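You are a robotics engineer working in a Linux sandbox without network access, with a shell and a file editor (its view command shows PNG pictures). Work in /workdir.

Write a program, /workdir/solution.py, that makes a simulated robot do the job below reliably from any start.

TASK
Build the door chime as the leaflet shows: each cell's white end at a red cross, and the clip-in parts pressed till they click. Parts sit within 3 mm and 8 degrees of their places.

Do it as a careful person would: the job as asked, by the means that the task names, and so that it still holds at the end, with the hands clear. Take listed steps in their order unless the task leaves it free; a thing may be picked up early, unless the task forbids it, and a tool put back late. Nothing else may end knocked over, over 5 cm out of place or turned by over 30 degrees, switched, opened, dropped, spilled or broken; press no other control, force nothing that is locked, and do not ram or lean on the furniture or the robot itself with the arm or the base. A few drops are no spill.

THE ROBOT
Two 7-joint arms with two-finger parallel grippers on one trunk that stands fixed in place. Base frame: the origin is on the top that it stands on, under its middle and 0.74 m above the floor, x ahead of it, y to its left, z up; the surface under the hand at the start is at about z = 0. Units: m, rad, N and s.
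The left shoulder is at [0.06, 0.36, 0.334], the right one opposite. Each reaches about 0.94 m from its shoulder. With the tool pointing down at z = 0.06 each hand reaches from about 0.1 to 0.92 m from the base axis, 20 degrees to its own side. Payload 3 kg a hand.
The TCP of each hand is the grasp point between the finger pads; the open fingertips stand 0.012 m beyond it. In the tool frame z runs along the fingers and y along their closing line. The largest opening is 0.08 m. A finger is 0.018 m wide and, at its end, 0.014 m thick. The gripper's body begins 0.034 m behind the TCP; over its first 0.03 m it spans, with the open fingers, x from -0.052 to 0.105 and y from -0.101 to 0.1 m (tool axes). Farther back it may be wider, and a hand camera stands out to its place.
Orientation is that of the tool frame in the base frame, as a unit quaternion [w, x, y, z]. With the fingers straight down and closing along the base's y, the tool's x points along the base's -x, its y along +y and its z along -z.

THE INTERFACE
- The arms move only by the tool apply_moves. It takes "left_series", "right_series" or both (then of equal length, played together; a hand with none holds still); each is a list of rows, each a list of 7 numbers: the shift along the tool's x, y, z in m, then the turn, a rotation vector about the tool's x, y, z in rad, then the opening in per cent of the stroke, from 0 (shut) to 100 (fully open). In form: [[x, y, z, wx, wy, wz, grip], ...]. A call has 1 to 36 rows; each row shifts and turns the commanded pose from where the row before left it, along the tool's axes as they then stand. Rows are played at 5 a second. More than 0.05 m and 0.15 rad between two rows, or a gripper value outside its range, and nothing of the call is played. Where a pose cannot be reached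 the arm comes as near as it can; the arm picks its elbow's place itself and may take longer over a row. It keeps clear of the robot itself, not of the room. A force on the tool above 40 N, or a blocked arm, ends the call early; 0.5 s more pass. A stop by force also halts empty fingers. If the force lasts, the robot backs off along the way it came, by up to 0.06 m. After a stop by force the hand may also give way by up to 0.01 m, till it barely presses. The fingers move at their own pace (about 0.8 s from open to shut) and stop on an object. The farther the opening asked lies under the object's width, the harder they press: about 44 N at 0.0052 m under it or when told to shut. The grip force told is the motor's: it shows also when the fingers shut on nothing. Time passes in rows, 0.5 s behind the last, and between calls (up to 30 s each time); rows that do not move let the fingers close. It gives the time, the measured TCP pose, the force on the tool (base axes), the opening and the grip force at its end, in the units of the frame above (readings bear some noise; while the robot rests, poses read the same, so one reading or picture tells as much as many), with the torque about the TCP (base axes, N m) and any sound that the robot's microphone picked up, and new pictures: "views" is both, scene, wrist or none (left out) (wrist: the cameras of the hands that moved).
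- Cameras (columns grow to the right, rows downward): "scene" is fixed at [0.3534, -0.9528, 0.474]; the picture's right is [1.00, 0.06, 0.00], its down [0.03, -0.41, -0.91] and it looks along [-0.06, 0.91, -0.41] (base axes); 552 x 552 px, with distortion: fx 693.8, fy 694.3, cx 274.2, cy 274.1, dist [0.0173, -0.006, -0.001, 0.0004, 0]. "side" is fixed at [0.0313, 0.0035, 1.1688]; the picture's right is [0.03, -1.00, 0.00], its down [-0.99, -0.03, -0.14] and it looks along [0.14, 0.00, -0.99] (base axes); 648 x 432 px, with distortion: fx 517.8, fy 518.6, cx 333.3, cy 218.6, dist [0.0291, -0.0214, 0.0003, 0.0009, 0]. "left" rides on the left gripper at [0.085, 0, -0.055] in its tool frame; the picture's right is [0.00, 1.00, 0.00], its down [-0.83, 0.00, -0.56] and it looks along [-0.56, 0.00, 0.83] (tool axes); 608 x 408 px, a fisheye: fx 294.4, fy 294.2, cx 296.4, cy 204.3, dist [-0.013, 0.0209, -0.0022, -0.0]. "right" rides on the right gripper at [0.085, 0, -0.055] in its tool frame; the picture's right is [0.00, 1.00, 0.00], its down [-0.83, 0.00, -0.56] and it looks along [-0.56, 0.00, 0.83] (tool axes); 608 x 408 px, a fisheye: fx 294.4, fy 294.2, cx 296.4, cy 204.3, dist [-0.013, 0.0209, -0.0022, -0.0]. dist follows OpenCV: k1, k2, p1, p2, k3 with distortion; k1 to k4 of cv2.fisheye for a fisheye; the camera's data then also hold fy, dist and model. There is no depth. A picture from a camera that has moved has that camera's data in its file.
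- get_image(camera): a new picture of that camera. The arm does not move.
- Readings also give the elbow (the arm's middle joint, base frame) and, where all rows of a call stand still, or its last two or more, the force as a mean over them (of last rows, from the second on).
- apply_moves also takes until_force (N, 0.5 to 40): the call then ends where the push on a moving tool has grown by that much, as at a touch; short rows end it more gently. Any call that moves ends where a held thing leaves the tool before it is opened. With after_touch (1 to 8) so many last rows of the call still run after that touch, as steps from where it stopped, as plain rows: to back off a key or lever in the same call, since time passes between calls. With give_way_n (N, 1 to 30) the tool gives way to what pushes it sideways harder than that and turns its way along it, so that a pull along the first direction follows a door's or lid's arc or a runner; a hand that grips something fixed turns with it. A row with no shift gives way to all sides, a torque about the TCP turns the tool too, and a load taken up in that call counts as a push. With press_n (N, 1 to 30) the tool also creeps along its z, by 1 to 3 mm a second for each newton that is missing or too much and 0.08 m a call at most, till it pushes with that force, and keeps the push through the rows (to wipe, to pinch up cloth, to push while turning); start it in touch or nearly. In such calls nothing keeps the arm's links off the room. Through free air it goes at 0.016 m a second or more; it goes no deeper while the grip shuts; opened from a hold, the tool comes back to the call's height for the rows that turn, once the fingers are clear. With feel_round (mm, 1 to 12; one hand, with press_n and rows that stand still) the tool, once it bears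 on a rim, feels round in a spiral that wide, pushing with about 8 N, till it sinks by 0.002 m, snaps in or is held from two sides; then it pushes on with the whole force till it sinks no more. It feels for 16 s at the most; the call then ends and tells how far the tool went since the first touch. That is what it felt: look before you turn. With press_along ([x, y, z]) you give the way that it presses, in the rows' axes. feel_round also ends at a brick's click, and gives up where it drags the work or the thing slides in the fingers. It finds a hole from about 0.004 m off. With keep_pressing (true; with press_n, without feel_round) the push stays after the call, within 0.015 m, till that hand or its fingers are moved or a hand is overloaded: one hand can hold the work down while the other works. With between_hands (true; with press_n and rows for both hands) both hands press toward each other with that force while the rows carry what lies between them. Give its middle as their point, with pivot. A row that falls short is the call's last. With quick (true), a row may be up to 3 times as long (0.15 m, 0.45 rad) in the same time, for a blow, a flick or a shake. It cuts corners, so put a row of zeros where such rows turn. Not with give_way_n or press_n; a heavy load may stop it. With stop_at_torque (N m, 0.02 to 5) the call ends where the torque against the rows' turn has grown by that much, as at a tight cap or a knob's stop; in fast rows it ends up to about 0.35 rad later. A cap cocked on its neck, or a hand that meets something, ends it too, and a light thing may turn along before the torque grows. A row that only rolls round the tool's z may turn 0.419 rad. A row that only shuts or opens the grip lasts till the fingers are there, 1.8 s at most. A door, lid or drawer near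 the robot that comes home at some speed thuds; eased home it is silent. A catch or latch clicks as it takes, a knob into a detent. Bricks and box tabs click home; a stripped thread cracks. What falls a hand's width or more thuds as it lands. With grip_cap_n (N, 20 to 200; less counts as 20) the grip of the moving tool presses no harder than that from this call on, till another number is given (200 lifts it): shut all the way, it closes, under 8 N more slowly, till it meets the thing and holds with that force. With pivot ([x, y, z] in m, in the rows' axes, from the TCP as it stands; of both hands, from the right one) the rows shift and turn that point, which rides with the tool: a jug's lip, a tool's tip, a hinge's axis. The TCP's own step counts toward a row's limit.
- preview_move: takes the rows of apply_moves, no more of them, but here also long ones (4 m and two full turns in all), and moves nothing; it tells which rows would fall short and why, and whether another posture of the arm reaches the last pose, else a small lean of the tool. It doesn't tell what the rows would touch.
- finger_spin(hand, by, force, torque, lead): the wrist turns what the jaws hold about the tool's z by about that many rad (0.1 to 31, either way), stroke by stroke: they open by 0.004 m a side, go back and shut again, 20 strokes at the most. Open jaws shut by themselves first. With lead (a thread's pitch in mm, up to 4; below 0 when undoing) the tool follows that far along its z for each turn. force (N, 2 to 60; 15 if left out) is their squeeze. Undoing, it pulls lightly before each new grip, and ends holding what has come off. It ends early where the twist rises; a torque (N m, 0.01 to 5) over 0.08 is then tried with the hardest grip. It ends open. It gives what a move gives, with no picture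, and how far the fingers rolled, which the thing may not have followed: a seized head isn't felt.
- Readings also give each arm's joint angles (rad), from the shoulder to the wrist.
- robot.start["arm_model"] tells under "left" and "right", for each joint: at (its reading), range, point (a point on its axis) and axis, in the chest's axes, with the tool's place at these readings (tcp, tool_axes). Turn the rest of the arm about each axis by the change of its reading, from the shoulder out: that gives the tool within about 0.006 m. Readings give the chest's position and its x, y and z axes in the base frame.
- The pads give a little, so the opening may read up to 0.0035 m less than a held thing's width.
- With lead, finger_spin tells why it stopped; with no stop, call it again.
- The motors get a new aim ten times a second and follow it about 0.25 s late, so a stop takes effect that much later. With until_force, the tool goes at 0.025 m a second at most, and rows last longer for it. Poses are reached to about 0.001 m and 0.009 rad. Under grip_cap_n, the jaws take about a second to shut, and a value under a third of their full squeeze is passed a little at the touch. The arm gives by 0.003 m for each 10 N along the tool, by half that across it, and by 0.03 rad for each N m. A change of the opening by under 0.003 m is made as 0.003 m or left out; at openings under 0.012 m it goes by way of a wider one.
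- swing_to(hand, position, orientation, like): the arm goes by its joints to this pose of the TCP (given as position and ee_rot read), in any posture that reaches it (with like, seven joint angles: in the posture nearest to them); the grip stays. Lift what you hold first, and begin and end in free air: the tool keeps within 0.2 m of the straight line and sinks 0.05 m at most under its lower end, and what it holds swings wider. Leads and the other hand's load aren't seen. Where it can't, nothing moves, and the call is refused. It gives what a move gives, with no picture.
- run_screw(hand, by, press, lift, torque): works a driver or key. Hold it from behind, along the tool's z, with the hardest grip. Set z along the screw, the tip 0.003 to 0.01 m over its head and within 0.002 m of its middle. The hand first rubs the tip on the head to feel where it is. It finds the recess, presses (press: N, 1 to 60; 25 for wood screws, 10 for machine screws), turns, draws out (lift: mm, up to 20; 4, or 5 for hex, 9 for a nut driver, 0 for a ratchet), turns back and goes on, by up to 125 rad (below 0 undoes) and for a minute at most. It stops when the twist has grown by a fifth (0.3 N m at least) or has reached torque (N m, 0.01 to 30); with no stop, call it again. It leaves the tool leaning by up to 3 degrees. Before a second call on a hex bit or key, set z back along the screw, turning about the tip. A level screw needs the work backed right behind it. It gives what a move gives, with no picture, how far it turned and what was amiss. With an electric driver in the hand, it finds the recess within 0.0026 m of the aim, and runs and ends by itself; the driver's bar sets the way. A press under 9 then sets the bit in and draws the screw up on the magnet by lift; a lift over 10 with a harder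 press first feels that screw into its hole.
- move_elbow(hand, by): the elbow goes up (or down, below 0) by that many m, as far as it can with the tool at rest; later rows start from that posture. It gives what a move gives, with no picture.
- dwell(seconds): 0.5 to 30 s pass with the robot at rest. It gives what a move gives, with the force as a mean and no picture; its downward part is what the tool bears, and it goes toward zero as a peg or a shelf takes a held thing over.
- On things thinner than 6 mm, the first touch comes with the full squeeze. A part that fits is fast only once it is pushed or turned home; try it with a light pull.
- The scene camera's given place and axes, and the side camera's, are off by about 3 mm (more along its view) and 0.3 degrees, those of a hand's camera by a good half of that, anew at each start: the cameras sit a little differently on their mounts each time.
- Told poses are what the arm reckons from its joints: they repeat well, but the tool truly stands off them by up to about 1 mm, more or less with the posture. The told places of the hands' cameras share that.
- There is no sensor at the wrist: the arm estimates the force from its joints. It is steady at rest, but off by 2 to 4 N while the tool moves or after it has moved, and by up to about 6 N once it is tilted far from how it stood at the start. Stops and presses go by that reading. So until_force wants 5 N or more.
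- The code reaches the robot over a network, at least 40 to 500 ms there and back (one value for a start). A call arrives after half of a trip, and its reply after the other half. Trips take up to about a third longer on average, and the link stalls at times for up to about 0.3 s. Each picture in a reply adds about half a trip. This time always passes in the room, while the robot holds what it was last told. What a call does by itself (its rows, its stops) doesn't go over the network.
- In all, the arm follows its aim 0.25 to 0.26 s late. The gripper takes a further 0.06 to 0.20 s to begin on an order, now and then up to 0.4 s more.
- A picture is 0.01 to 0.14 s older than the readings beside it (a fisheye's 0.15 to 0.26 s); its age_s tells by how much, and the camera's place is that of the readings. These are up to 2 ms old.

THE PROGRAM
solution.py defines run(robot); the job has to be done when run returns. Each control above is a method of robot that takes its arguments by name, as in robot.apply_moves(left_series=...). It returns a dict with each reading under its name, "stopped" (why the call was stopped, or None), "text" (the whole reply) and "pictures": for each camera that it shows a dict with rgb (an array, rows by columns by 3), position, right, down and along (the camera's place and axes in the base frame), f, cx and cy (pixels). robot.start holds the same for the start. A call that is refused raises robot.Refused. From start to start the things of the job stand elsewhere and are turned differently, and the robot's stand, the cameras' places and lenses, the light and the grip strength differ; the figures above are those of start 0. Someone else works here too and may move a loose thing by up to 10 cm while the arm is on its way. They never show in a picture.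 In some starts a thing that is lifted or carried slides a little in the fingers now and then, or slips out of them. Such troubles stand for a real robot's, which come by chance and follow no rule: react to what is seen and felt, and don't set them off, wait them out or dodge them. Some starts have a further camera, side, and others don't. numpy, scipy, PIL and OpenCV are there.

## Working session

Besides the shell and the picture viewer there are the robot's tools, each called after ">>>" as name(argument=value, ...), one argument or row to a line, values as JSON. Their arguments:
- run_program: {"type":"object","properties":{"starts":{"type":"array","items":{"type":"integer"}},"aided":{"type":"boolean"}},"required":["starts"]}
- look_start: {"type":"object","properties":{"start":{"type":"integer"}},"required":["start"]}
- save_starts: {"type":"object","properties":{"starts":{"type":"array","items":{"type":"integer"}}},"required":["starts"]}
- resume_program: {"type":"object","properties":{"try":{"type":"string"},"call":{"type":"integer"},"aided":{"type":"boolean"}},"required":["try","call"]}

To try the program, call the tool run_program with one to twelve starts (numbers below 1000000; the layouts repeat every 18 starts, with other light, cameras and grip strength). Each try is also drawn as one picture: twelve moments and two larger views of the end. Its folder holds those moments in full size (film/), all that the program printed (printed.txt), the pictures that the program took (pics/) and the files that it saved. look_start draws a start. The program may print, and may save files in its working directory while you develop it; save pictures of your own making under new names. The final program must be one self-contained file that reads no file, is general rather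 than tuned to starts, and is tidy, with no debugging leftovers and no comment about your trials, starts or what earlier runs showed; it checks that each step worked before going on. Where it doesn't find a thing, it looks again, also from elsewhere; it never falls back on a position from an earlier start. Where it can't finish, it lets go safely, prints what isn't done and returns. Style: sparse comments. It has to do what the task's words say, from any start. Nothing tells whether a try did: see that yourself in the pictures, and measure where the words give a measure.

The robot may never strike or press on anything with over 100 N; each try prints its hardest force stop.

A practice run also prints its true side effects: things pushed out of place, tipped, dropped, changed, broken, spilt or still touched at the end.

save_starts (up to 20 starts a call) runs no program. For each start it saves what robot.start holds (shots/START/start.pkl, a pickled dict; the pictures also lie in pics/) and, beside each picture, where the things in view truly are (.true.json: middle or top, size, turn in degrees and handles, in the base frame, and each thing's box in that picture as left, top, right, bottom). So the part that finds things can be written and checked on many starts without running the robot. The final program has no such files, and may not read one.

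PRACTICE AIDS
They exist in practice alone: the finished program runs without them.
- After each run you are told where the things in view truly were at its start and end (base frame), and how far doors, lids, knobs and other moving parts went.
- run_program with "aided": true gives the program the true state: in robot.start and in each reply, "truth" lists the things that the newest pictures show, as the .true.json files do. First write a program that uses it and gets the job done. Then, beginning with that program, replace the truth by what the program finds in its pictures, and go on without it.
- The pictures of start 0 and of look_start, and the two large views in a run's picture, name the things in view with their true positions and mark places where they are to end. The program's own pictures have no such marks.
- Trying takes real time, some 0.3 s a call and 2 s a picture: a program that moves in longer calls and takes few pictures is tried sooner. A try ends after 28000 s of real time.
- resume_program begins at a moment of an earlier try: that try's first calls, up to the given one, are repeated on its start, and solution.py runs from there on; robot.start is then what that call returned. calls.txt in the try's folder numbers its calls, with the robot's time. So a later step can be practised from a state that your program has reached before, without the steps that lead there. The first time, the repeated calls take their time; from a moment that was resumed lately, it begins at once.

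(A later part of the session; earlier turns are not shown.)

View /workdir/v/a.png

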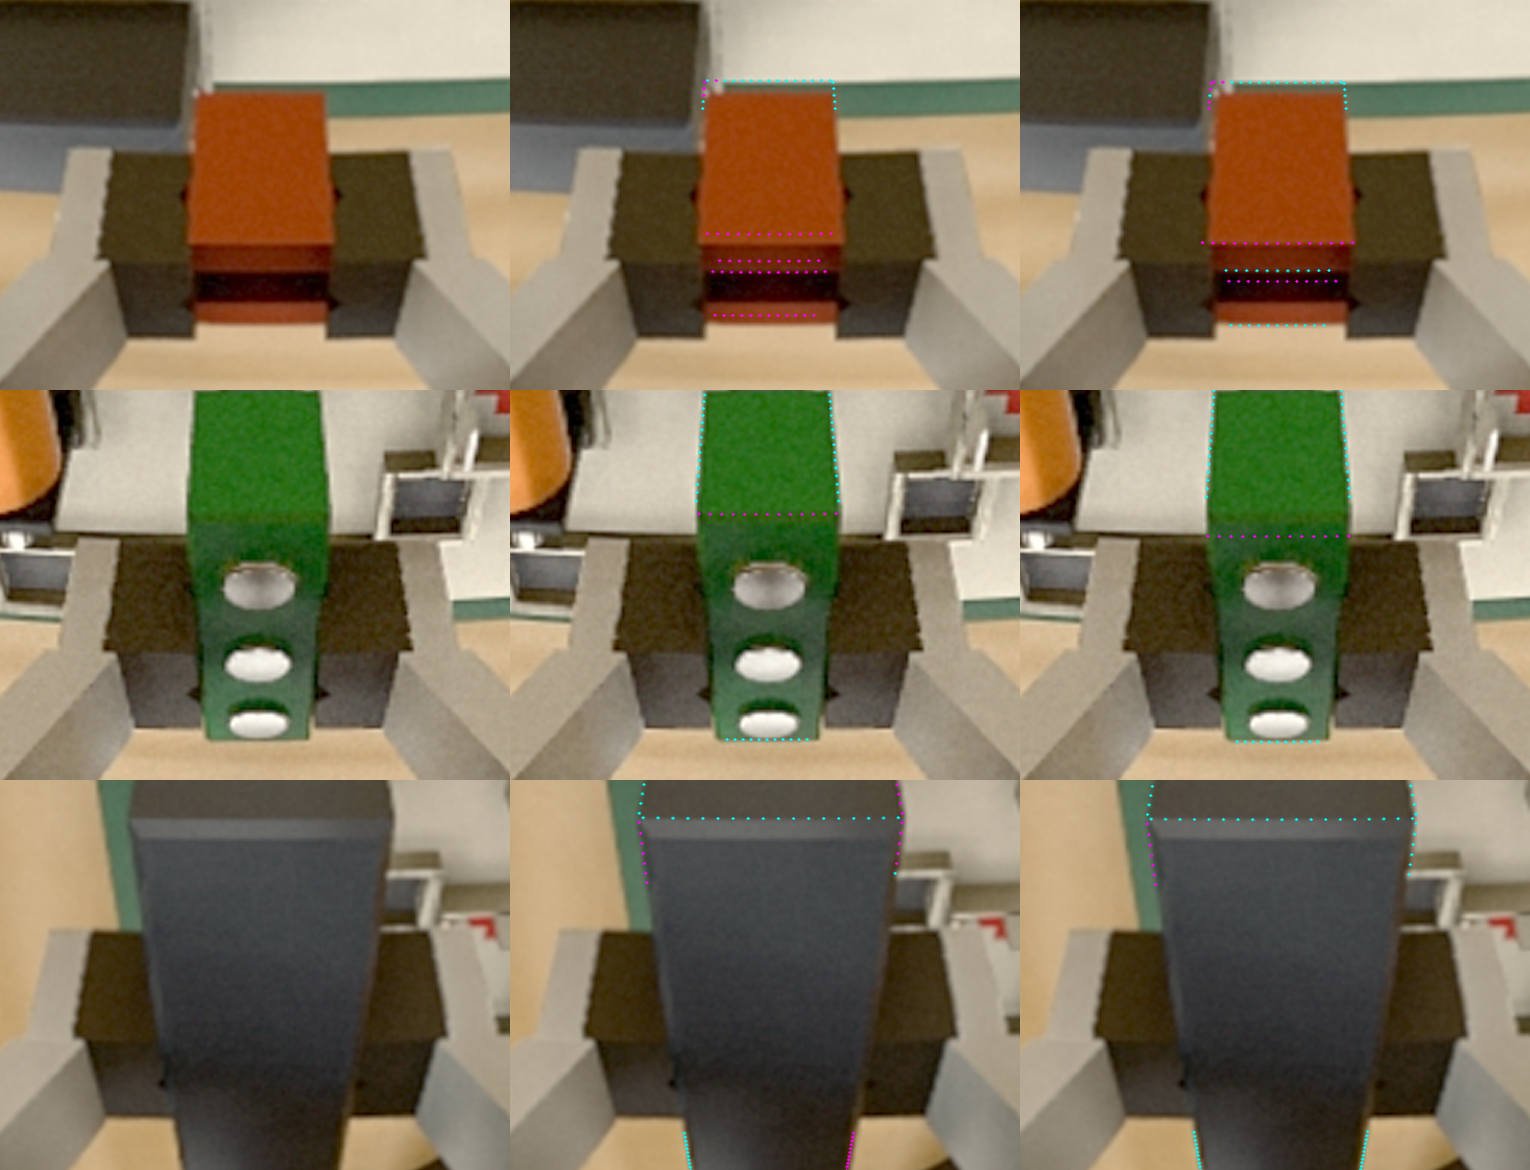

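```bash
cd /workdir && python - <<'E'
p='src/c_view.py'; s=open(p).read()
s=s.replace("""        self.points, self.fold, self.contrast = points[keep], (paint_a == paint_b)[keep], unit(contrast[keep])
""","""        self.points, self.fold, self.contrast = points[keep], (paint_a == paint_b)[keep], unit(contrast[keep])
        self.own_side, self.own_paint = met_a[keep], np.where(met_a, paint_a, paint_b)[keep]
""")
s=s.replace("""        offsets = np.arange(-reach - 1.5, reach + 1.6, 0.5)
""","""        offsets = np.arange(-reach - 2.5, reach + 2.6, 0.5)
""")
s=s.replace("""        offsets = offsets[2:-2]
        change =""","""        inside = np.where(self.own_side[:, None, None], colours[:, 8:], colours[:, :-8])
        offsets, colours = offsets[4:-4], colours[:, 2:-2]
        change =""")
s=s.replace("""        light = 130 *""","""        likeness *= np.clip(2 - paint_cost(inside, self.own_paint[:, None]) / 0.35, 0, 1)
        light = 130 *""")
s=s.replace('''def paint_costs(colours):
    """How unlike each paint the colours are, allowing for any shade from a bright top to a dim side."""
    top, side = tone(SHADES[:, 0]), tone(SHADES[:, 1])
    run = side - top
    away = (tone(colours)[..., None, :] - top).astype(np.float32)
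    share = np.clip(np.sum(away * run, -1) / (np.sum(run ** 2, -1) + 1e-9), -0.4, 1.4)
    costs = np.linalg.norm(away - share[..., None] * run, axis=-1)
    costs[..., UNKNOWN] = 0.3
    return costs
''','''def paint_cost(colours, paint):
    """How unlike the paint the colours are, allowing for any shade from a bright top to a dim side."""
    top, side = tone(SHADES[paint, 0]), tone(SHADES[paint, 1])
    away, run = tone(colours) - top, side - top
    share = np.clip(np.sum(away * run, -1) / (np.sum(run ** 2, -1) + 1e-9), -0.4, 1.4)
    return np.where(paint == UNKNOWN, 0.3, np.linalg.norm(away - share[..., None] * run, axis=-1))
''')
s=s.replace("return paint_costs(np.indices((64, 64, 64)).transpose(1, 2, 3, 0) * 4 + 1.5).argmin(-1).astype(np.uint8)",
"colours = np.indices((64, 64, 64)).transpose(1, 2, 3, 0) * 4 + 1.5\n    return np.argmin([paint_cost(colours, paint) for paint in range(len(PAINTS))], 0).astype(np.uint8)")
open(p,'w').write(s)
p='src/c_wfind.py'; s=open(p).read()
s=s.replace("cost = paint_costs(colours)[np.arange(len(colours)), self.behind[1]]","cost = paint_cost(colours, self.behind[1])")
open(p,'w').write(s)
E
cat > x.py <<'E'
from dev import *
import glob,re
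ONE=(3*MM,0.3*MM,0.02*MM,0.001,0.001,0.001)
FLAT=(8*MM,8*MM,0.02*MM,0.001,0.001,0.2)
for run in ('012_start0','012_start1','012_start2','012_start4'):
    L=open(f'runs/{run}/log.txt').read().split('\n'); F=sorted(glob.glob(f'runs/{run}/v*.pkl'))[:30 if run[-1]=='0' else 99]
    for i in range(1,len(F)):
        v=loadv(F[i]); u=loadv(F[i-1])
        if not v.d['held'] or u.d['held']: continue
        n,ih=v.d['held']; k=KINDS[n]
        if k in BARS: continue
        j=min(range(len(u.d['loose'])),key=lambda j:np.linalg.norm(u.d['loose'][j][1][:3,3]-u.tool[:3,3]+.05*EZ)+(u.d['loose'][j][0]!=n)); p0=u.d['loose'][j][1]
        line=[l for l in L[[m for m,l in enumerate(L) if '[v%03d]'%(i-1) in l][0]:] if 'locate' in l][0]; old=np.array(re.findall(r'-?\d+\.\d',line)[1:4],float)*MM
        q,s=fit([u],k.shape,p0,scene_of(u,j),FLAT,(8,4,2))
        d=(apply(q,k.centre)-apply(p0,k.centre)-old*[1,1,0])@u.tool[:3,:3]
        p=v.tool@ih; h,t=fit([v],k.shape,p,scene_of(v),ONE,(8,4,2),v.tool[:3,:3]); h3,t3=fit([v],k.shape,h,scene_of(v),IN_FINGERS,(3,2),v.tool[:3,:3])
        c=lambda P:apply(inverse(v.tool)@P,k.centre)-apply(ih,k.centre)
        print(run[-1],i,'%-9s'%n[:9],'lean %3.0f>%3.0f'%(np.arcsin(u.tool[2,0])/DEG,np.arcsin(v.tool[2,0])/DEG),'new-old',(d*1e3).round(1),'%.2f'%s,'| 1dof',(c(h)*1e3).round(1),'%.2f'%t,'| 3dof',(c(h3)*1e3).round(1),'%.1f'%(step_between(ih,inverse(v.tool)@h3)[4]/DEG),'%.2f'%t3)
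E
python x.py
```

```text
0 17 terminal  lean -20>-20 new-old [-1.1 -0.2  0.4] 0.74 | 1dof [-1.5  0.4 -0. ] 0.69 | 3dof [-0.   0.2 -1.7] -0.2 0.89
0 19 terminal  lean -35> 55 new-old [-1.7 -0.6  1.2] 0.65 | 1dof [-0.3 -0.   0. ] 0.97 | 3dof [-2.  -0.1  1.2] -2.4 0.97
0 21 terminal  lean  -0>  0 new-old [-0.5 -0.1 -0. ] 0.94 | 1dof [-1.3 -0.1 -0. ] 0.61 | 3dof [ 0.9  0.1 -2.1] 2.8 0.86
0 27 cell      lean  -0>  0 new-old [ 0. -0. -0.] 0.93 | 1dof [ 0.4  0.4 -0. ] 0.88 | 3dof [ 0.6  0.4 -0.3] -2.0 0.86
1 16 long reso lean  35>-55 new-old [-0.1  0.  -0.1] 1.00 | 1dof [-1.2  0.1 -0. ] 0.70 | 3dof [-0.5  0.  -1.6] -1.0 0.96
1 18 long reso lean -35> 55 new-old [-0.2  0.   0.1] 0.93 | 1dof [-1.3  0.  -0. ] 0.92 | 3dof [-0.4  0.1 -1.7] -0.1 1.00
1 20 long reso lean   0> -0 new-old [-0.2 -0.  -0. ] 0.92 | 1dof [ 0.7  0.1 -0. ] 0.75 | 3dof [ 0.8  0.2 -1.1] -0.1 0.89
1 24 bar mount lean   0>  0 new-old [-0.2  0.  -0. ] 0.95 | 1dof [-3.7  0.  -0. ] 0.94 | 3dof [-3.5  0.  -0.1] -1.8 0.94
1 26 bar mount lean -35> 55 new-old [-0.5 -0.1  0.3] 0.86 | 1dof [-0.8  0.  -0. ] 1.00 | 3dof [-0.7  0.   0. ] 0.2 1.00
1 28 bar mount lean   0>  0 new-old [-0.7 -0.1 -0. ] 1.00 | 1dof [-2.1  0.2 -0. ] 1.00 | 3dof [-1.2  0.2 -0.7] -1.0 1.00
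1 33 bar mount lean   0> -0 new-old [-0.7 -0.  -0. ] 0.91 | 1dof [-0.2  0.  -0. ] 0.50 | 3dof [ 1.4  0.  -1.4] -0.5 1.00
1 35 bar mount lean -35> 55 new-old [-0.4 -0.   0.3] 0.87 | 1dof [-1.1  0.  -0. ] 1.00 | 3dof [ 0.3  0.  -1.1] 0.2 0.98
1 37 bar mount lean  -0>  0 new-old [-0.4  0.1 -0. ] 0.98 | 1dof [-2.8  0.1 -0. ] 0.98 | 3dof [-2.3  0.1 -0.4] -1.3 0.98
2 17 short res lean -20>-20 new-old [-1.3  0.9  0.5] 0.70 | 1dof [-1.   0.1 -0. ] 0.80 | 3dof [-0.1  0.3 -0.7] 0.0 0.88
2 19 short res lean -35> 55 new-old [-0.1 -0.   0.1] 0.89 | 1dof [-1.3 -0.1 -0. ] 0.91 | 3dof [-0.3  0.  -1.1] -0.4 0.99
2 21 short res lean   0>  0 new-old [-0.6 -0.  -0. ] 0.97 | 1dof [-0.2 -0.1 -0. ] 0.92 | 3dof [ 0.  -0.1 -0.4] 0.1 0.91
2 25 bar mount lean  -0> -0 new-old [-0.7  0.  -0. ] 0.94 | 1dof [ 0.2 -0.1 -0. ] 0.53 | 3dof [ 1.9 -0.2 -1.7] -2.6 0.91
2 27 bar mount lean -35> 55 new-old [-1.3  0.1  0.9] 0.93 | 1dof [-1.8  0.  -0. ] 0.91 | 3dof [-0.1  0.1 -1.3] -0.0 0.98
2 32 bar mount lean -35> 55 new-old [-0.9 -0.   0.6] 0.87 | 1dof [-0.7  0.   0. ] 0.96 | 3dof [-1.7  0.   1. ] -0.3 0.96
2 37 bar mount lean -35> 55 new-old [-0.8 -0.1  0.6] 0.92 | 1dof [-1.6  0.1 -0. ] 0.93 | 3dof [-0.4  0.2 -0.9] -0.1 0.96
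2 42 bar mount lean   0> -0 new-old [-0.2  0.1 -0. ] 0.71 | 1dof [-0.6  0.  -0. ] 0.77 | 3dof [-0.6  0.  -0.1] -2.8 0.92
2 44 bar mount lean -35> 55 new-old [-1.2  0.1  0.9] 0.82 | 1dof [-2.3  0.1 -0. ] 0.65 | 3dof [ 0.3  0.2 -1.7] 0.7 0.93
2 49 bar mount lean  -0>  0 new-old [-0.2  0.  -0. ] 0.80 | 1dof [-2.2  0.  -0. ] 0.85 | 3dof [-2.1  0.  -0.1] -2.3 0.85
2 51 bar mount lean -35> 55 new-old [-1.   0.   0.7] 0.86 | 1dof [-2.5  0.  -0. ] 0.89 | 3dof [-0.8  0.1 -1.3] -0.1 0.99
2 57 bar mount lean -35> 55 new-old [ 0.1  0.1 -0.1] 0.82 | 1dof [0.1 0.1 0. ] 1.00 | 3dof [-1.   0.   1.1] -0.1 1.00
2 59 bar mount lean   0> -0 new-old [-0.5  0.  -0. ] 0.98 | 1dof [-4.   0.1 -0. ] 0.95 | 3dof [-3.   0.2 -0.8] -0.6 0.95
2 64 bar mount lean  -0>  0 new-old [-0.4 -0.1 -0. ] 0.96 | 1dof [0.8 0.4 0. ] 0.88 | 3dof [-1.   0.4  1.5] -1.7 0.98
2 66 bar mount lean -35> 55 new-old [-1.4 -0.1  1. ] 0.82 | 1dof [-0.9  0.3 -0. ] 0.89 | 3dof [ 0.4  0.4 -1. ] 0.1 0.95
2 68 bar mount lean   0>  0 new-old [-0.7 -0.1 -0. ] 0.78 | 1dof [-2.1  0.3 -0. ] 0.77 | 3dof [-1.6  0.4 -0.4] -0.8 0.81
4 16 coil      lean -35> 55 new-old [-0.4 -0.1  0.3] 0.78 | 1dof [ 0.5  0.  -0. ] 0.74 | 3dof [0.6 0.  0.1] 1.1 0.72
4 18 coil      lean  -0>  0 new-old [-0.9 -0.1 -0. ] 0.77 | 1dof [-0.6  0.1 -0. ] 0.86 | 3dof [-0.3  0.1 -0.3] -0.2 0.93
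4 22 coil      lean -35> 55 new-old [ 0.3 -0.1 -0.2] 0.74 | 1dof [-2.3  0.  -0. ] 0.52 | 3dof [-1.2  0.2 -0.9] 2.1 0.64
4 24 coil      lean  -0> -0 new-old [-0.7 -0.1 -0. ] 0.73 | 1dof [-3.3 -0.3 -0. ] 0.35 | 3dof [-0.8  0.2 -2.5] -0.2 0.79
4 28 terminal  lean -35> 55 new-old [-1.5  0.5  1.1] 0.81 | 1dof [ 0.8  0.1 -0. ] 1.00 | 3dof [ 2.  -0.1 -1. ] 0.1 0.97
4 30 terminal  lean  -0> -0 new-old [-0.8 -0.1  0. ] 0.83 | 1dof [-1.2 -0.1  0. ] 0.64 | 3dof [ 0.7  0.1 -1.7] 2.9 0.90
```

```bash
cd /workdir && cat > exp/e5.py <<'E'


def run(robot):
    b = Builder(robot); b.clutter = []
    b.leaflet = frame((0.4945, 0.02, 0), yawed(-92 * DEG))
    for arm in b.arms: arm.draw_back()
    arm = b.arms[1]; spot = np.array([0.49, -0.45, 0.0])
    def pose(lean, z, yaw=-1.0): return frame(spot + z * EZ, yawed(yaw, rot(lean * DEG * EY) @ DOWN))
    def probe(tag, v0):
        p0 = arm.pose; last = v0
        for i in range(3):
            r = robot.get_image(camera='right'); v = arm.view(arm.take(r))
            g = [cv2.cvtColor(x.image, cv2.COLOR_RGB2GRAY)[20:220, 150:450] for x in (v0, v)]
            print(tag, 'clock %.2f' % r['clock'], 'age', r['pictures']['right'].get('age_s'), _show(step_between(p0, arm.pose)), 'px', np.round(cv2.phaseCorrelate(g[0], g[1], cv2.createHanningWindow((300, 200), cv2.CV_32F))[0], 2))
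        p1 = arm.pose; arm.play([arm.pose] * 3); print('  still rows', _show(step_between(p1, arm.pose)))
    for lean in (55, 0, 35, 0, -35):
        goal = pose(lean, 0.07)
        v = b.go(arm, goal); print('lean', lean, 'clock %.2f' % _clock[0], 'miss', _show(step_between(goal, arm.pose)))
        probe('  ', v)
        for opening in (0.016,) if lean else ():
            arm.opening = opening; arm.play([arm.pose])
            for l in ((55, 50, 45) if lean == 55 else (lean,)):
                arm.glide(line(arm.pose, pose(l, 0.04)))
                arm.lower(pose(l, 0.005), 7, 0.035)
                print('  touch lean', l, 'real lean %.1f' % (np.arcsin(arm.pose[2, 0]) / DEG), 'z %.1f' % (arm.pose[2, 3] * 1e3), 'model low %.1f' % (arm.boxes()[0].carried(arm.pose[None]).lowest().min() * 1e3))
                arm.rise(0.02)
            arm.rise(0.03)
E
./build.sh exp/log.py exp/e5.py
```

```text
1983 solution.py
```

>>> run_program(
  starts=[0],
  aided=true,
)

```text
start 0: the program crashed; ended at 8 s after 5 calls; force stops 0; side effects: none; picture: runs/013_start0/film.png
truly, at the start (base frame, m): long tone bar middle [0.35, 0.305, 0.019], turned -90.0 degrees; short tone bar middle [0.4, 0.305, 0.019], turned -90.0 degrees; chime cell middle [0.372, -0.197, 0.017], turned 180.0 degrees; chime cell middle [0.372, -0.283, 0.017], turned 180.0 degrees; bar mount middle [0.381, 0.185, 0.008], turned 45.0 degrees; bar mount middle [0.293, 0.22, 0.008], turned -30.0 degrees; bar mount middle [0.207, 0.31, 0.008], turned -2.0 degrees; bar mount middle [0.232, 0.41, 0.008], turned 13.0 degrees; long resonator middle [0.43, 0.043, 0.01], turned -103.0 degrees; short resonator middle [0.113, 0.238, 0.01], turned -137.0 degrees; striker coil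 middle [0.44, -0.204, 0.012], turned 7.0 degrees; striker coil middle [0.249, -0.404, 0.012], turned 33.0 degrees; terminal block middle [0.148, -0.245, 0.007], turned -36.0 degrees; cell strap middle [0.235, -0.233, 0.006], turned 124.0 degrees; door chime leaflet middle [0.591, 0.02, 0.133], turned -92.0 degrees
truly, at the end (base frame, m): long tone bar middle [0.35, 0.305, 0.019], turned -90.0 degrees; short tone bar middle [0.4, 0.305, 0.019], turned -90.0 degrees; chime cell middle [0.372, -0.197, 0.017], turned 180.0 degrees; chime cell middle [0.372, -0.283, 0.017], turned 180.0 degrees; bar mount middle [0.381, 0.185, 0.008], turned 45.0 degrees; bar mount middle [0.293, 0.22, 0.008], turned -30.0 degrees; bar mount middle [0.207, 0.31, 0.008], turned -2.0 degrees; bar mount middle [0.232, 0.41, 0.008], turned 13.0 degrees; long resonator middle [0.43, 0.043, 0.01], turned -103.0 degrees; short resonator middle [0.113, 0.238, 0.01], turned -137.0 degrees; striker coil middle [0.44, -0.204, 0.012], turned 7.0 degrees; striker coil middle [0.249, -0.404, 0.012], turned 33.0 degrees; terminal block middle [0.148, -0.245, 0.007], turned -36.0 degrees; cell strap middle [0.235, -0.233, 0.006], turned 124.0 degrees
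lean 55 clock 7.80 miss [-0.2 0.0 -0.6 mm | -0.0 0.2 0.1 deg]
Traceback (most recent call last):
  File "solution.py", line 1975, in run
    probe('  ', v)
    ~~~~~^^^^^^^^^
  File "solution.py", line 1968, in probe
    r = robot.get_image(camera='right'); v = arm.view(arm.take(r))
                                                      ~~~~~~~~^^^
  File "solution.py", line 1936, in _taken
    _clock[0] = reply['clock']
                ~~~~~^^^^^^^^^
KeyError: 'clock'
```

```bash
cd /workdir && python - <<'E'
p='exp/e5.py'; s=open(p).read()
s=s.replace("""            r = robot.get_image(camera='right'); v = arm.view(arm.take(r))
""","""            r = robot.get_image(camera='right'); v = View(r['pictures']['right'], 0.08, CAMERA)
""")
s=s.replace("print(tag, 'clock %.2f' % r['clock'], 'age', r['pictures']['right'].get('age_s'), _show(step_between(p0, arm.pose))","print(tag, 'age', r['pictures']['right'].get('age_s'), _show(step_between(v0.tool, v.tool))")
open(p,'w').write(s)
E
./build.sh exp/log.py exp/e5.py
```

```text
1983 solution.py
```

>>> run_program(
  starts=[0],
  aided=true,
)

```text
start 0: the program ran to its end; ended at 65 s after 49 calls; force stops 0; side effects: none; picture: runs/014_start0/film.png
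truly, at the start (base frame, m): long tone bar middle [0.35, 0.305, 0.019], turned -90.0 degrees; short tone bar middle [0.4, 0.305, 0.019], turned -90.0 degrees; chime cell middle [0.372, -0.197, 0.017], turned 180.0 degrees; chime cell middle [0.372, -0.283, 0.017], turned 180.0 degrees; bar mount middle [0.381, 0.185, 0.008], turned 45.0 degrees; bar mount middle [0.293, 0.22, 0.008], turned -30.0 degrees; bar mount middle [0.207, 0.31, 0.008], turned -2.0 degrees; bar mount middle [0.232, 0.41, 0.008], turned 13.0 degrees; long resonator middle [0.43, 0.043, 0.01], turned -103.0 degrees; short resonator middle [0.113, 0.238, 0.01], turned -137.0 degrees; striker coil middle [0.44, -0.204, 0.012], turned 7.0 degrees; striker coil middle [0.249, -0.404, 0.012], turned 33.0 degrees; terminal block middle [0.148, -0.245, 0.007], turned -36.0 degrees; cell strap middle [0.235, -0.233, 0.006], turned 124.0 degrees; door chime leaflet middle [0.591, 0.02, 0.133], turned -92.0 degrees
truly, at the end (base frame, m): long tone bar middle [0.35, 0.305, 0.019], turned -90.0 degrees; short tone bar middle [0.4, 0.305, 0.019], turned -90.0 degrees; chime cell middle [0.372, -0.197, 0.017], turned 180.0 degrees; chime cell middle [0.372, -0.283, 0.017], turned 180.0 degrees; bar mount middle [0.381, 0.185, 0.008], turned 45.0 degrees; bar mount middle [0.293, 0.22, 0.008], turned -30.0 degrees; bar mount middle [0.207, 0.31, 0.008], turned -2.0 degrees; bar mount middle [0.232, 0.41, 0.008], turned 13.0 degrees; long resonator middle [0.43, 0.043, 0.01], turned -103.0 degrees; short resonator middle [0.113, 0.238, 0.01], turned -137.0 degrees; striker coil middle [0.44, -0.204, 0.012], turned 7.0 degrees; striker coil middle [0.249, -0.404, 0.012], turned 33.0 degrees; terminal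 block middle [0.148, -0.245, 0.007], turned -36.0 degrees; cell strap middle [0.235, -0.233, 0.006], turned 124.0 degrees; tape measure middle [0.62, -0.56, 0.033], turned -75.0 degrees
lean 55 clock 7.90 miss [-0.3 -0.1 0.0 mm | -0.1 0.1 0.1 deg]
   age 0.236 [0.1 0.3 0.1 mm | -0.0 -0.1 0.0 deg] px [ 0.32 -0.31]
   age 0.227 [0.1 0.3 0.2 mm | -0.0 -0.1 0.0 deg] px [ 0.14 -0.26]
   age 0.245 [0.1 0.3 0.2 mm | -0.0 -0.1 0.0 deg] px [ 0.13 -0.25]
  still rows [0.1 0.4 0.2 mm | -0.1 0.0 0.0 deg]
  touch lean 55 real lean 54.7 z 17.0 model low -0.1
  touch lean 50 real lean 49.8 z 15.1 model low 0.2
  touch lean 45 real lean 45.0 z 15.4 model low 0.3
lean 0 clock 33.80 miss [0.9 0.3 -0.1 mm | 0.2 0.1 -0.1 deg]
   age 0.246 [0.0 0.0 -0.0 mm | 0.0 0.0 0.0 deg] px [0.12 0.1 ]
   age 0.237 [-0.0 0.0 -0.0 mm | 0.0 0.0 0.0 deg] px [-0.07  0.02]
   age 0.232 [-0.0 0.0 0.1 mm | 0.0 0.0 0.0 deg] px [-0.03 -0.13]
  still rows [0.0 0.0 0.0 mm | 0.2 0.0 -0.0 deg]
lean 35 clock 37.60 miss [-0.7 -0.1 0.4 mm | -0.4 -0.2 0.2 deg]
   age 0.219 [0.1 -0.1 -0.1 mm | -0.0 0.0 -0.0 deg] px [-0.05 -0.04]
   age 0.247 [0.1 -0.1 -0.1 mm | -0.0 0.0 -0.0 deg] px [ 0.18 -0.81]
   age 0.222 [0.1 -0.2 -0.1 mm | -0.0 0.0 -0.0 deg] px [ 0.05 -0.22]
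  still rows [0.0 -0.1 -0.1 mm | 0.0 0.0 0.0 deg]
  touch lean 35 real lean 35.2 z 15.5 model low 0.2
lean 0 clock 50.30 miss [-0.3 0.3 0.1 mm | -0.0 -0.3 0.1 deg]
   age 0.216 [0.0 0.0 -0.1 mm | 0.0 0.0 0.0 deg] px [-0.08 -0.01]
   age 0.224 [-0.0 0.0 -0.1 mm | 0.0 0.0 0.0 deg] px [0.15 0.14]
   age 0.242 [-0.0 0.0 -0.1 mm | 0.0 0.0 0.0 deg] px [0.64 0.12]
  still rows [0.0 0.0 0.0 mm | 0.0 0.0 0.0 deg]
lean -35 clock 54.00 miss [0.4 -0.8 -0.2 mm | -0.0 0.3 0.1 deg]
   age 0.227 [0.0 0.0 -0.1 mm | -0.0 0.0 0.0 deg] px [-0.1  -0.07]
   age 0.244 [-0.1 0.0 -0.1 mm | -0.0 0.0 0.0 deg] px [-0.01  0.05]
   age 0.223 [-0.1 0.0 -0.1 mm | -0.0 0.0 0.0 deg] px [0.07 0.13]
  still rows [-0.1 -0.1 -0.1 mm | 0.0 0.0 0.0 deg]
  touch lean -35 real lean -35.1 z 15.3 model low -1.6
```

```bash
cd /workdir && cat > x.py <<'E'
from dev import *
for s in (0,1,2,4,7):
    st=pickle.load(open(f'shots/{s}/start.pkl','rb'))
    for k in ('left','right'):
        T=frame(st[k+'_position'],Rotation.from_quat(np.roll(st[k+'_ee_rot'],-1)).as_matrix()); v=View(st['pictures'][k],.08,CAMERA)
        print(s,k,mm(step_between(np.eye(4),inverse(T)@v.tool)),v.focal,v.centre,v.dist)
ims=[]
for f in ('012_start1/v028','012_start4/v030','012_start4/v024','012_start2/v059','012_start2/v068','012_start0/v021'):
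    v=loadv(f'runs/{f}.pkl'); w=v.d['width']/2; k=4; c=v.project(v.tool[:3,3]); size=(130,100)
    im=draw(v,[],k,c,size,0.6); x0,y0=int(c[0]-size[0]/2),int(c[1]-size[1]/2)
    for mount,col in ((v.mount,(0,255,255)),(CAMERA,(255,0,255))):
        v.mount=mount
        pts=[(x,s*(w+y),z) for s in(1,-1) for x,z in((.009,.0123),(.009,-.004),(-.009,-.004)) for y in np.arange(0,.0141,.002)]
        for q in (v.project(apply(v.tool,np.array(pts)))-(x0,y0))*k+(k-1)/2: cv2.circle(im,(int(q[0]*16),int(q[1]*16)),24,col,-1,cv2.LINE_AA,4)
    ims.append(im)
save('v/a.png',grid(ims,3))
E
python x.py
```

```text
0 left [  0.1  -1.0   0.7 |  -0.1   0.0  -0.1] [294.4 294.2] [296.4 204.3] [-0.01  0.02 -0.   -0.  ]
0 right [  0.4   0.7  -0.7 |  -0.0   0.1  -0.1] [294.4 294.2] [296.4 204.3] [-0.01  0.02 -0.   -0.  ]
1 left [  0.9   0.0   0.9 |   0.1   0.1   0.1] [294.4 294.2] [296.4 204.3] [-0.01  0.02 -0.   -0.  ]
1 right [ -0.1  -0.1  -0.7 |   0.1   0.1   0.1] [294.4 294.2] [296.4 204.3] [-0.01  0.02 -0.   -0.  ]
2 left [  0.9   0.8   0.9 |  -0.0   0.1   0.0] [294.4 294.2] [296.4 204.3] [-0.01  0.02 -0.   -0.  ]
2 right [ -0.2  -0.0  -0.7 |  -0.0   0.0   0.0] [294.4 294.2] [296.4 204.3] [-0.01  0.02 -0.   -0.  ]
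4 left [  1.5   0.2   1.4 |  -0.1   0.1   0.0] [294.4 294.2] [296.4 204.3] [-0.01  0.02 -0.   -0.  ]
4 right [ -0.2  -0.0  -0.7 |   0.0   0.1   0.1] [294.4 294.2] [296.4 204.3] [-0.01  0.02 -0.   -0.  ]
7 left [  1.6   0.2   1.0 |   0.1   0.1  -0.1] [294.4 294.2] [296.4 204.3] [-0.01  0.02 -0.   -0.  ]
7 right [ -0.3   0.4  -0.9 |   0.1   0.1  -0.1] [294.4 294.2] [296.4 204.3] [-0.01  0.02 -0.   -0.  ]
```

View /workdir/v/a.png

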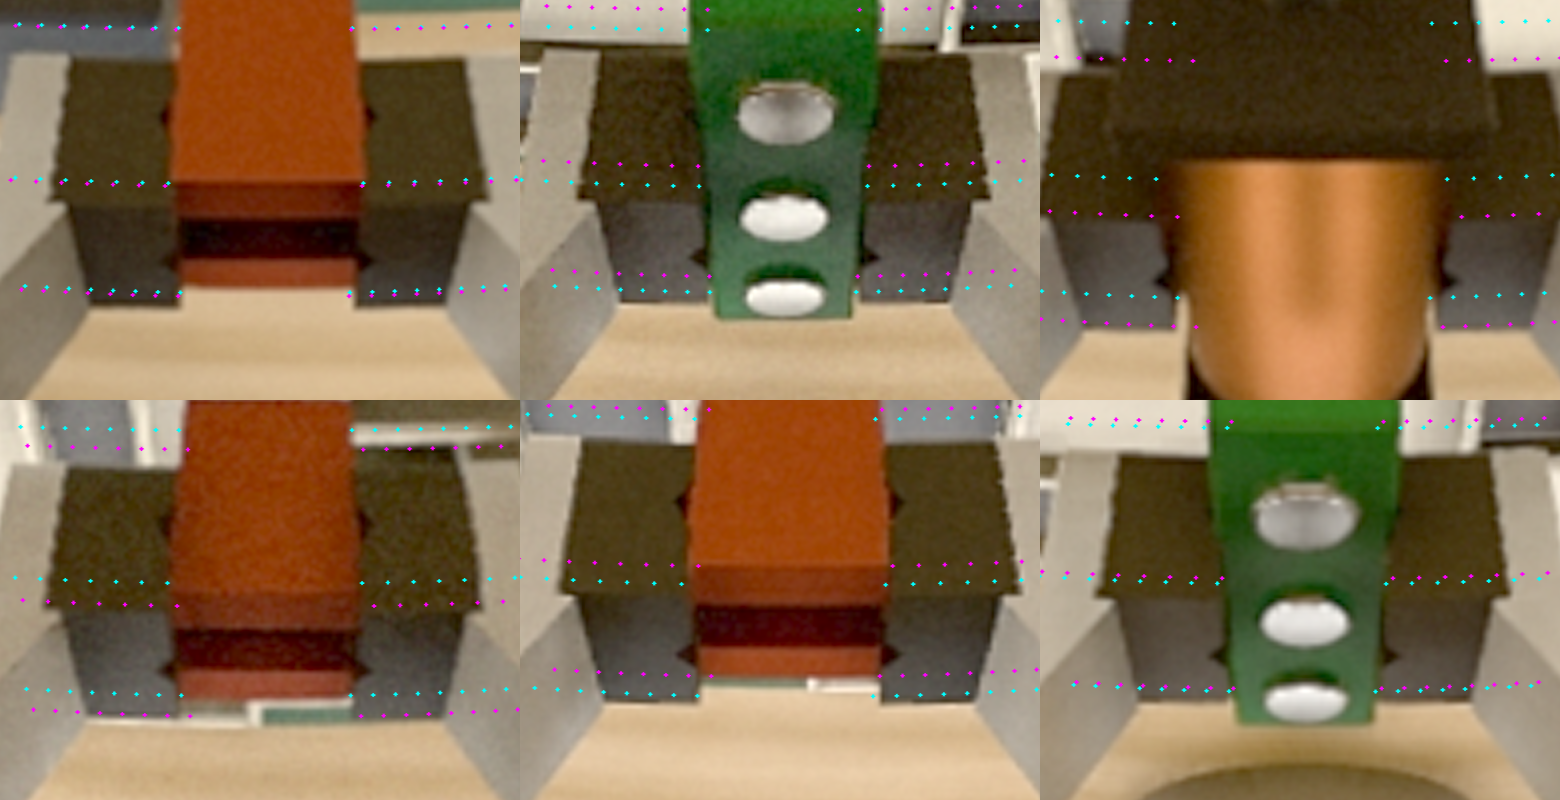

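```bash
cd /workdir && ls runs/002_start10 runs/003_start3 runs/005_start3 | head -70 | tr '\n' ' '; cat > x.py <<'E'
from dev import *
def show(tag,st,ks):
    for k in ks:
        T=frame(st[k+'_position'],Rotation.from_quat(np.roll(st[k+'_ee_rot'],-1)).as_matrix()); v=View(st['pictures'][k],.08,CAMERA)
        print(tag,k,mm(step_between(np.eye(4),inverse(T)@v.tool)),'base',(v.tool[:3,3]-T[:3,3])*1e3,T[:3,3])
print()
for s in (0,18,1,19,4,22):
    show(s,pickle.load(open(f'shots/{s}/start.pkl','rb')),('left','right'))
for f in sorted(glob.glob('runs/00[2-5]*/*.pkl'))[:45]:
    d=pickle.load(open(f,'rb'))
    if isinstance(d,dict) and 'pictures' in d and 'left_position' in d: show(f[5:],d,[k for k in d['pictures'] if k in('left','right')])
E
python x.py; cat runs/012_start4/pics/$(ls runs/012_start4/pics | grep json | sed -n 12p)
```

```text
runs/002_start10: pics  runs/003_start3: calls.txt film film.png p000_all.pkl p001_leaf.pkl p002_leaf.pkl p003_leaf.pkl p004_leaf.pkl p005_leaf.pkl p006_leaf.pkl p007_leaf.pkl p008_leaf.pkl p009_leaf.pkl p010_leaf.pkl p011_leaf.pkl p012_leaf.pkl p013_plate.pkl p014_plate.pkl p015_plate.pkl p016_plate.pkl p017_plate.pkl p018_plate.pkl p019_plate.pkl p020_part.pkl p021_part.pkl p022_part.pkl p023_part.pkl p024_part.pkl p025_part.pkl p026_part.pkl p027_part.pkl p028_part.pkl p029_part.pkl p030_part.pkl pics printed.txt solution.py  runs/005_start3: calls.txt film film.png p000_hand.pkl p001_hand.pkl p002_hand.pkl pics printed.txt solution.py 
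0 left [  0.1  -1.0   0.7 |  -0.1   0.0  -0.1] base [-0.13 -0.95 -0.74] [0.51 0.44 0.33]
0 right [  0.4   0.7  -0.7 |  -0.0   0.1  -0.1] base [-0.39  0.69  0.72] [ 0.56 -0.04  0.34]
18 left [ -0.3   0.9   1.1 |  -0.0   0.1   0.0] base [ 0.26  0.91 -1.11] [0.51 0.35 0.3 ]
18 right [  0.1  -0.3  -0.6 |  -0.0   0.1   0.0] base [-0.13 -0.35  0.6 ] [ 0.52 -0.14  0.33]
1 left [  0.9   0.0   0.9 |   0.1   0.1   0.1] base [-0.85  0.02 -0.88] [0.41 0.5  0.25]
1 right [ -0.1  -0.1  -0.7 |   0.1   0.1   0.1] base [ 0.1  -0.11  0.74] [0.63 0.01 0.24]
19 left [  0.5   0.6   0.9 |   0.0   0.2   0.0] base [-0.48  0.56 -0.87] [0.39 0.45 0.24]
19 right [ -0.2  -0.4  -0.5 |  -0.0   0.1  -0.0] base [ 0.2  -0.36  0.54] [0.62 0.09 0.25]
4 left [  1.5   0.2   1.4 |  -0.1   0.1   0.0] base [-1.5   0.22 -1.4 ] [0.59 0.31 0.24]
4 right [ -0.2  -0.0  -0.7 |   0.0   0.1   0.1] base [ 0.22 -0.01  0.68] [ 0.52 -0.22  0.24]
22 left [ -0.3   0.7   0.5 |  -0.1   0.0   0.0] base [ 0.27  0.73 -0.45] [0.52 0.2  0.26]
22 right [  0.0  -0.2  -0.8 |  -0.1   0.0   0.1] base [-0.02 -0.22  0.77] [ 0.54 -0.18  0.3 ]
{"position": [0.3798, 0.1509, 0.4185], "right": [-0.0015, 1.0, 0.0002], "down": [0.9127, 0.0013, 0.4086], "along": [0.4086, 0.0008, -0.9127], "f": 294.4, "cx": 296.4, "cy": 204.3, "fy": 294.2, "dist": [-0.013, 0.0209, -0.0022, -0.0], "model": "fisheye", "age_s": 0.23}
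```

```bash
cd /workdir && python - <<'E'
p='exp/log.py'; s=open(p).read()
s=s.replace("tool=view.tool, mount","tool=view.tool, tcp=self.pose, angles=self.angles, mount")
open(p,'w').write(s)
E
cat > exp/e6.py <<'E'


def run(robot):
    b = Builder(robot)
    b.clutter = []; T = {t['name']: t for t in robot.start['truth']}
    t = T['door chime leaflet']; R = yawed(t['yaw'] * DEG); b.leaflet = frame(np.r_[t['centre'][:2], 0] - R @ [0, .0965, 0], R)
    b.plate = frame(np.r_[np.array(T['long tone bar']['centre'][:2]) - (.105, .285), 0.007], yawed(-90 * DEG))
    for arm in b.arms: arm.draw_back()
    for arm in b.arms:
        views = []
        for stance in ((0.2, 0), (0.2, 0), (0.2, 0), (0.14, 0), (0.16, 30)):
            with contextlib.suppress(Trouble):
                views.append(b.look(b.plate[:3, 3], (stance,), views if len(views) < 3 else (), [arm]))
                print(arm.side, _show(step_between(np.eye(4), inverse(arm.pose) @ views[-1].tool)), _show(step_between(arm.pose, views[-1].tool)), arm.angles)
E
./build.sh exp/log.py exp/e6.py
```

```text
1970 solution.py
```

>>> run_program(
  starts=[4,1],
  aided=true,
)

```text
start 4: the program ran to its end; ended at 63 s after 24 calls; force stops 0; side effects: none; picture: runs/015_start4/film.png
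truly, at the start (base frame, m): long tone bar middle [0.45, 0.305, 0.019], turned -90.0 degrees; short tone bar middle [0.5, 0.305, 0.019], turned -90.0 degrees; chime cell middle [0.472, -0.197, 0.017], turned 180.0 degrees; chime cell middle [0.472, -0.283, 0.017], turned 180.0 degrees; bar mount middle [0.221, 0.345, 0.008], turned -92.0 degrees; bar mount middle [0.57, 0.258, 0.008], turned -90.0 degrees; bar mount middle [0.51, 0.084, 0.008], turned 43.0 degrees; bar mount middle [0.278, 0.19, 0.008], turned -163.0 degrees; long resonator middle [0.358, 0.392, 0.01], turned 165.0 degrees; short resonator middle [0.601, 0.323, 0.01], turned 104.0 degrees; striker coil middle [0.333, -0.215, 0.012], turned -62.0 degrees; striker coil middle [0.215, -0.37, 0.012], turned 2.0 degrees; terminal block middle [0.355, -0.413, 0.007], turned 111.0 degrees; cell strap middle [0.529, -0.159, 0.006], turned -168.0 degrees; door chime leaflet middle [0.68, -0.039, 0.133], turned -88.0 degrees; chime back plate middle [0.345, 0.02, 0.022], turned -90.0 degrees
truly, at the end (base frame, m): long tone bar middle [0.45, 0.305, 0.019], turned -90.0 degrees; short tone bar middle [0.5, 0.305, 0.019], turned -90.0 degrees; chime cell middle [0.472, -0.197, 0.017], turned 180.0 degrees; chime cell middle [0.472, -0.283, 0.017], turned 180.0 degrees; bar mount middle [0.221, 0.345, 0.008], turned -92.0 degrees; bar mount middle [0.57, 0.258, 0.008], turned -90.0 degrees; bar mount middle [0.51, 0.084, 0.008], turned 43.0 degrees; bar mount middle [0.278, 0.19, 0.008], turned -163.0 degrees; long resonator middle [0.358, 0.392, 0.01], turned 165.0 degrees; short resonator middle [0.601, 0.323, 0.01], turned 104.0 degrees; striker coil middle [0.333, -0.215, 0.012], turned -62.0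 degrees; striker coil middle [0.215, -0.37, 0.012], turned 2.0 degrees; terminal block middle [0.355, -0.413, 0.007], turned 111.0 degrees; cell strap middle [0.529, -0.159, 0.006], turned -168.0 degrees; chime back plate middle [0.345, 0.02, 0.022], turned -90.0 degrees; door chime leaflet middle [0.68, -0.039, 0.133], turned -88.0 degrees
left [1.6 0.7 1.1 mm | 0.0 0.0 0.1 deg] [-1.6 0.7 -1.1 mm | -0.0 0.0 -0.1 deg] [-0.34  0.1  -0.56 -2.64  0.13  2.72 -1.01]
left [0.9 0.6 1.3 mm | 0.1 0.1 0.0 deg] [-1.0 -0.5 -1.3 mm | -0.2 -0.0 -0.0 deg] [-1.13  0.14  0.19 -2.56 -0.07  2.69 -1.93]
left [0.1 0.1 1.4 mm | 0.0 0.1 0.1 deg] [-0.0 -0.2 -1.4 mm | -0.1 -0.1 -0.1 deg] [-0.44  0.2  -0.42 -2.5   0.18  2.67  3.18]
left [0.2 -0.0 1.2 mm | 0.1 0.2 0.1 deg] [0.1 -0.1 -1.2 mm | -0.1 -0.2 -0.1 deg] [-0.52  0.27 -0.3  -2.58  0.28  2.84  3.12]
left [-0.2 0.3 0.7 mm | -0.1 0.1 0.1 deg] [-0.2 -0.2 -0.7 mm | -0.1 -0.0 -0.1 deg] [ 0.43  0.53 -0.99 -2.56  2.51  2.93  1.3 ]
right [-0.0 -0.5 -0.7 mm | 0.0 -0.0 0.0 deg] [0.4 -0.3 0.7 mm | 0.0 -0.0 -0.0 deg] [-0.1   0.25  0.95 -2.56 -0.45  2.66  0.32]
right [0.4 -0.3 -0.5 mm | 0.0 0.1 0.1 deg] [0.4 -0.3 0.5 mm | -0.1 -0.1 -0.1 deg] [-0.29  0.37  1.08 -2.5  -0.66  2.58 -0.63]
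right [0.6 -0.0 -0.8 mm | 0.0 0.2 0.1 deg] [0.6 -0.1 0.8 mm | -0.0 -0.2 -0.1 deg] [-0.34  0.59  1.16 -2.37 -0.87  2.42 -1.54]
right [0.6 0.0 -0.7 mm | -0.1 0.1 0.1 deg] [0.6 -0.1 0.7 mm | -0.1 -0.1 -0.1 deg] [-0.18  0.64  1.   -2.4  -1.04  2.51 -1.37]
right [0.9 0.0 -0.4 mm | 0.0 0.1 0.1 deg] [0.6 -0.1 0.8 mm | 0.1 -0.1 -0.1 deg] [ 0.19  0.42  0.85 -2.48 -1.5   2.38 -0.72]

start 1: the program ran to its end; ended at 68 s after 20 calls; force stops 0; side effects: none; picture: runs/015_start1/film.png
truly, at the start (base frame, m): long tone bar middle [0.45, 0.505, 0.019], turned -90.0 degrees; short tone bar middle [0.5, 0.505, 0.019], turned -90.0 degrees; chime cell middle [0.472, 0.003, 0.017], turned 180.0 degrees; chime cell middle [0.472, -0.083, 0.017], turned 180.0 degrees; bar mount middle [0.617, 0.47, 0.008], turned 116.0 degrees; bar mount middle [0.418, 0.39, 0.008], turned 108.0 degrees; bar mount middle [0.526, 0.345, 0.008], turned 12.0 degrees; bar mount middle [0.268, 0.639, 0.008], turned -66.0 degrees; long resonator middle [0.272, 0.53, 0.01], turned -141.0 degrees; short resonator middle [0.388, 0.467, 0.01], turned -111.0 degrees; striker coil middle [0.407, -0.128, 0.012], turned -13.0 degrees; striker coil middle [0.351, 0.005, 0.012], turned -35.0 degrees; terminal block middle [0.21, -0.228, 0.007], turned -37.0 degrees; cell strap middle [0.555, -0.081, 0.006], turned -86.0 degrees; door chime leaflet middle [0.679, 0.173, 0.133], turned -89.0 degrees; chime back plate middle [0.345, 0.22, 0.022], turned -90.0 degrees
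truly, at the end (base frame, m): long tone bar middle [0.45, 0.505, 0.019], turned -90.0 degrees; short tone bar middle [0.5, 0.505, 0.019], turned -90.0 degrees; chime cell middle [0.472, 0.003, 0.017], turned 180.0 degrees; chime cell middle [0.472, -0.083, 0.017], turned 180.0 degrees; bar mount middle [0.617, 0.47, 0.008], turned 116.0 degrees; bar mount middle [0.418, 0.39, 0.008], turned 108.0 degrees; bar mount middle [0.526, 0.345, 0.008], turned 12.0 degrees; bar mount middle [0.268, 0.639, 0.008], turned -66.0 degrees; long resonator middle [0.272, 0.53, 0.01], turned -141.0 degrees; short resonator middle [0.388, 0.467, 0.01], turned -111.0 degrees; striker coil middle [0.407, -0.128, 0.012], turned -13.0 degrees; striker coil middle [0.351, 0.005, 0.012], turned -35.0 degrees; terminal block middle [0.21, -0.228, 0.007], turned -37.0 degrees; cell strap middle [0.555, -0.081, 0.006], turned -86.0 degrees; chime back plate middle [0.345, 0.22, 0.022], turned -90.0 degrees; door chime leaflet middle [0.679, 0.173, 0.133], turned -89.0 degrees
left [1.1 0.3 0.9 mm | 0.1 0.1 0.0 deg] [-1.1 -0.3 -0.9 mm | -0.1 0.1 -0.0 deg] [-1.43 -0.39  1.15 -2.97  0.85  2.66 -1.63]
left [0.2 0.8 1.0 mm | -0.0 0.2 -0.0 deg] [-0.8 -0.2 -1.0 mm | -0.2 0.0 0.0 deg] [-1.78 -0.85  1.54 -2.83  1.28  2.24  3.33]
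left [-0.6 0.7 1.2 mm | -0.1 0.1 0.1 deg] [-0.9 -0.3 -1.2 mm | -0.1 -0.1 -0.1 deg] [-1.76 -0.71  1.55 -2.8   1.17  2.36  2.41]
left [-0.6 0.1 1.0 mm | -0.1 0.1 0.1 deg] [-0.6 0.2 -1.0 mm | -0.1 -0.1 -0.1 deg] [-0.53  0.04  0.07 -2.98  0.01  3.03  3.2 ]
left [-0.5 0.8 0.3 mm | -0.1 0.2 0.0 deg] [-0.9 -0.2 -0.5 mm | -0.2 -0.1 -0.0 deg] [-0.47 -0.02  0.05 -2.93 -2.15  2.77 -0.39]
right [-0.2 -0.4 -0.6 mm | -0.0 0.2 0.1 deg] [0.5 -0.0 0.6 mm | -0.1 0.1 -0.1 deg] [ 0.37  0.69  0.8  -1.93 -0.68  2.32  0.43]
right [0.1 -0.8 -0.7 mm | -0.0 0.2 0.1 deg] [0.8 0.4 0.7 mm | -0.1 -0.1 -0.1 deg] [ 0.24  0.83  0.94 -1.84 -0.84  2.21 -0.59]
right [0.7 -0.5 -0.6 mm | -0.1 0.1 0.1 deg] [0.7 0.5 0.6 mm | -0.1 -0.1 -0.1 deg] [ 0.23  0.99  1.04 -1.71 -0.98  2.09 -1.6 ]
right [0.7 -0.0 -0.8 mm | -0.1 0.1 0.1 deg] [0.7 0.1 0.8 mm | -0.1 -0.1 -0.1 deg] [ 0.27  1.03  0.99 -1.76 -1.06  2.17 -1.5 ]
right [0.9 0.2 -0.4 mm | -0.0 0.1 0.0 deg] [0.4 0.4 0.8 mm | 0.1 -0.0 -0.0 deg] [ 0.11  0.9   0.92 -2.07 -1.85  2.69 -1.88]
```

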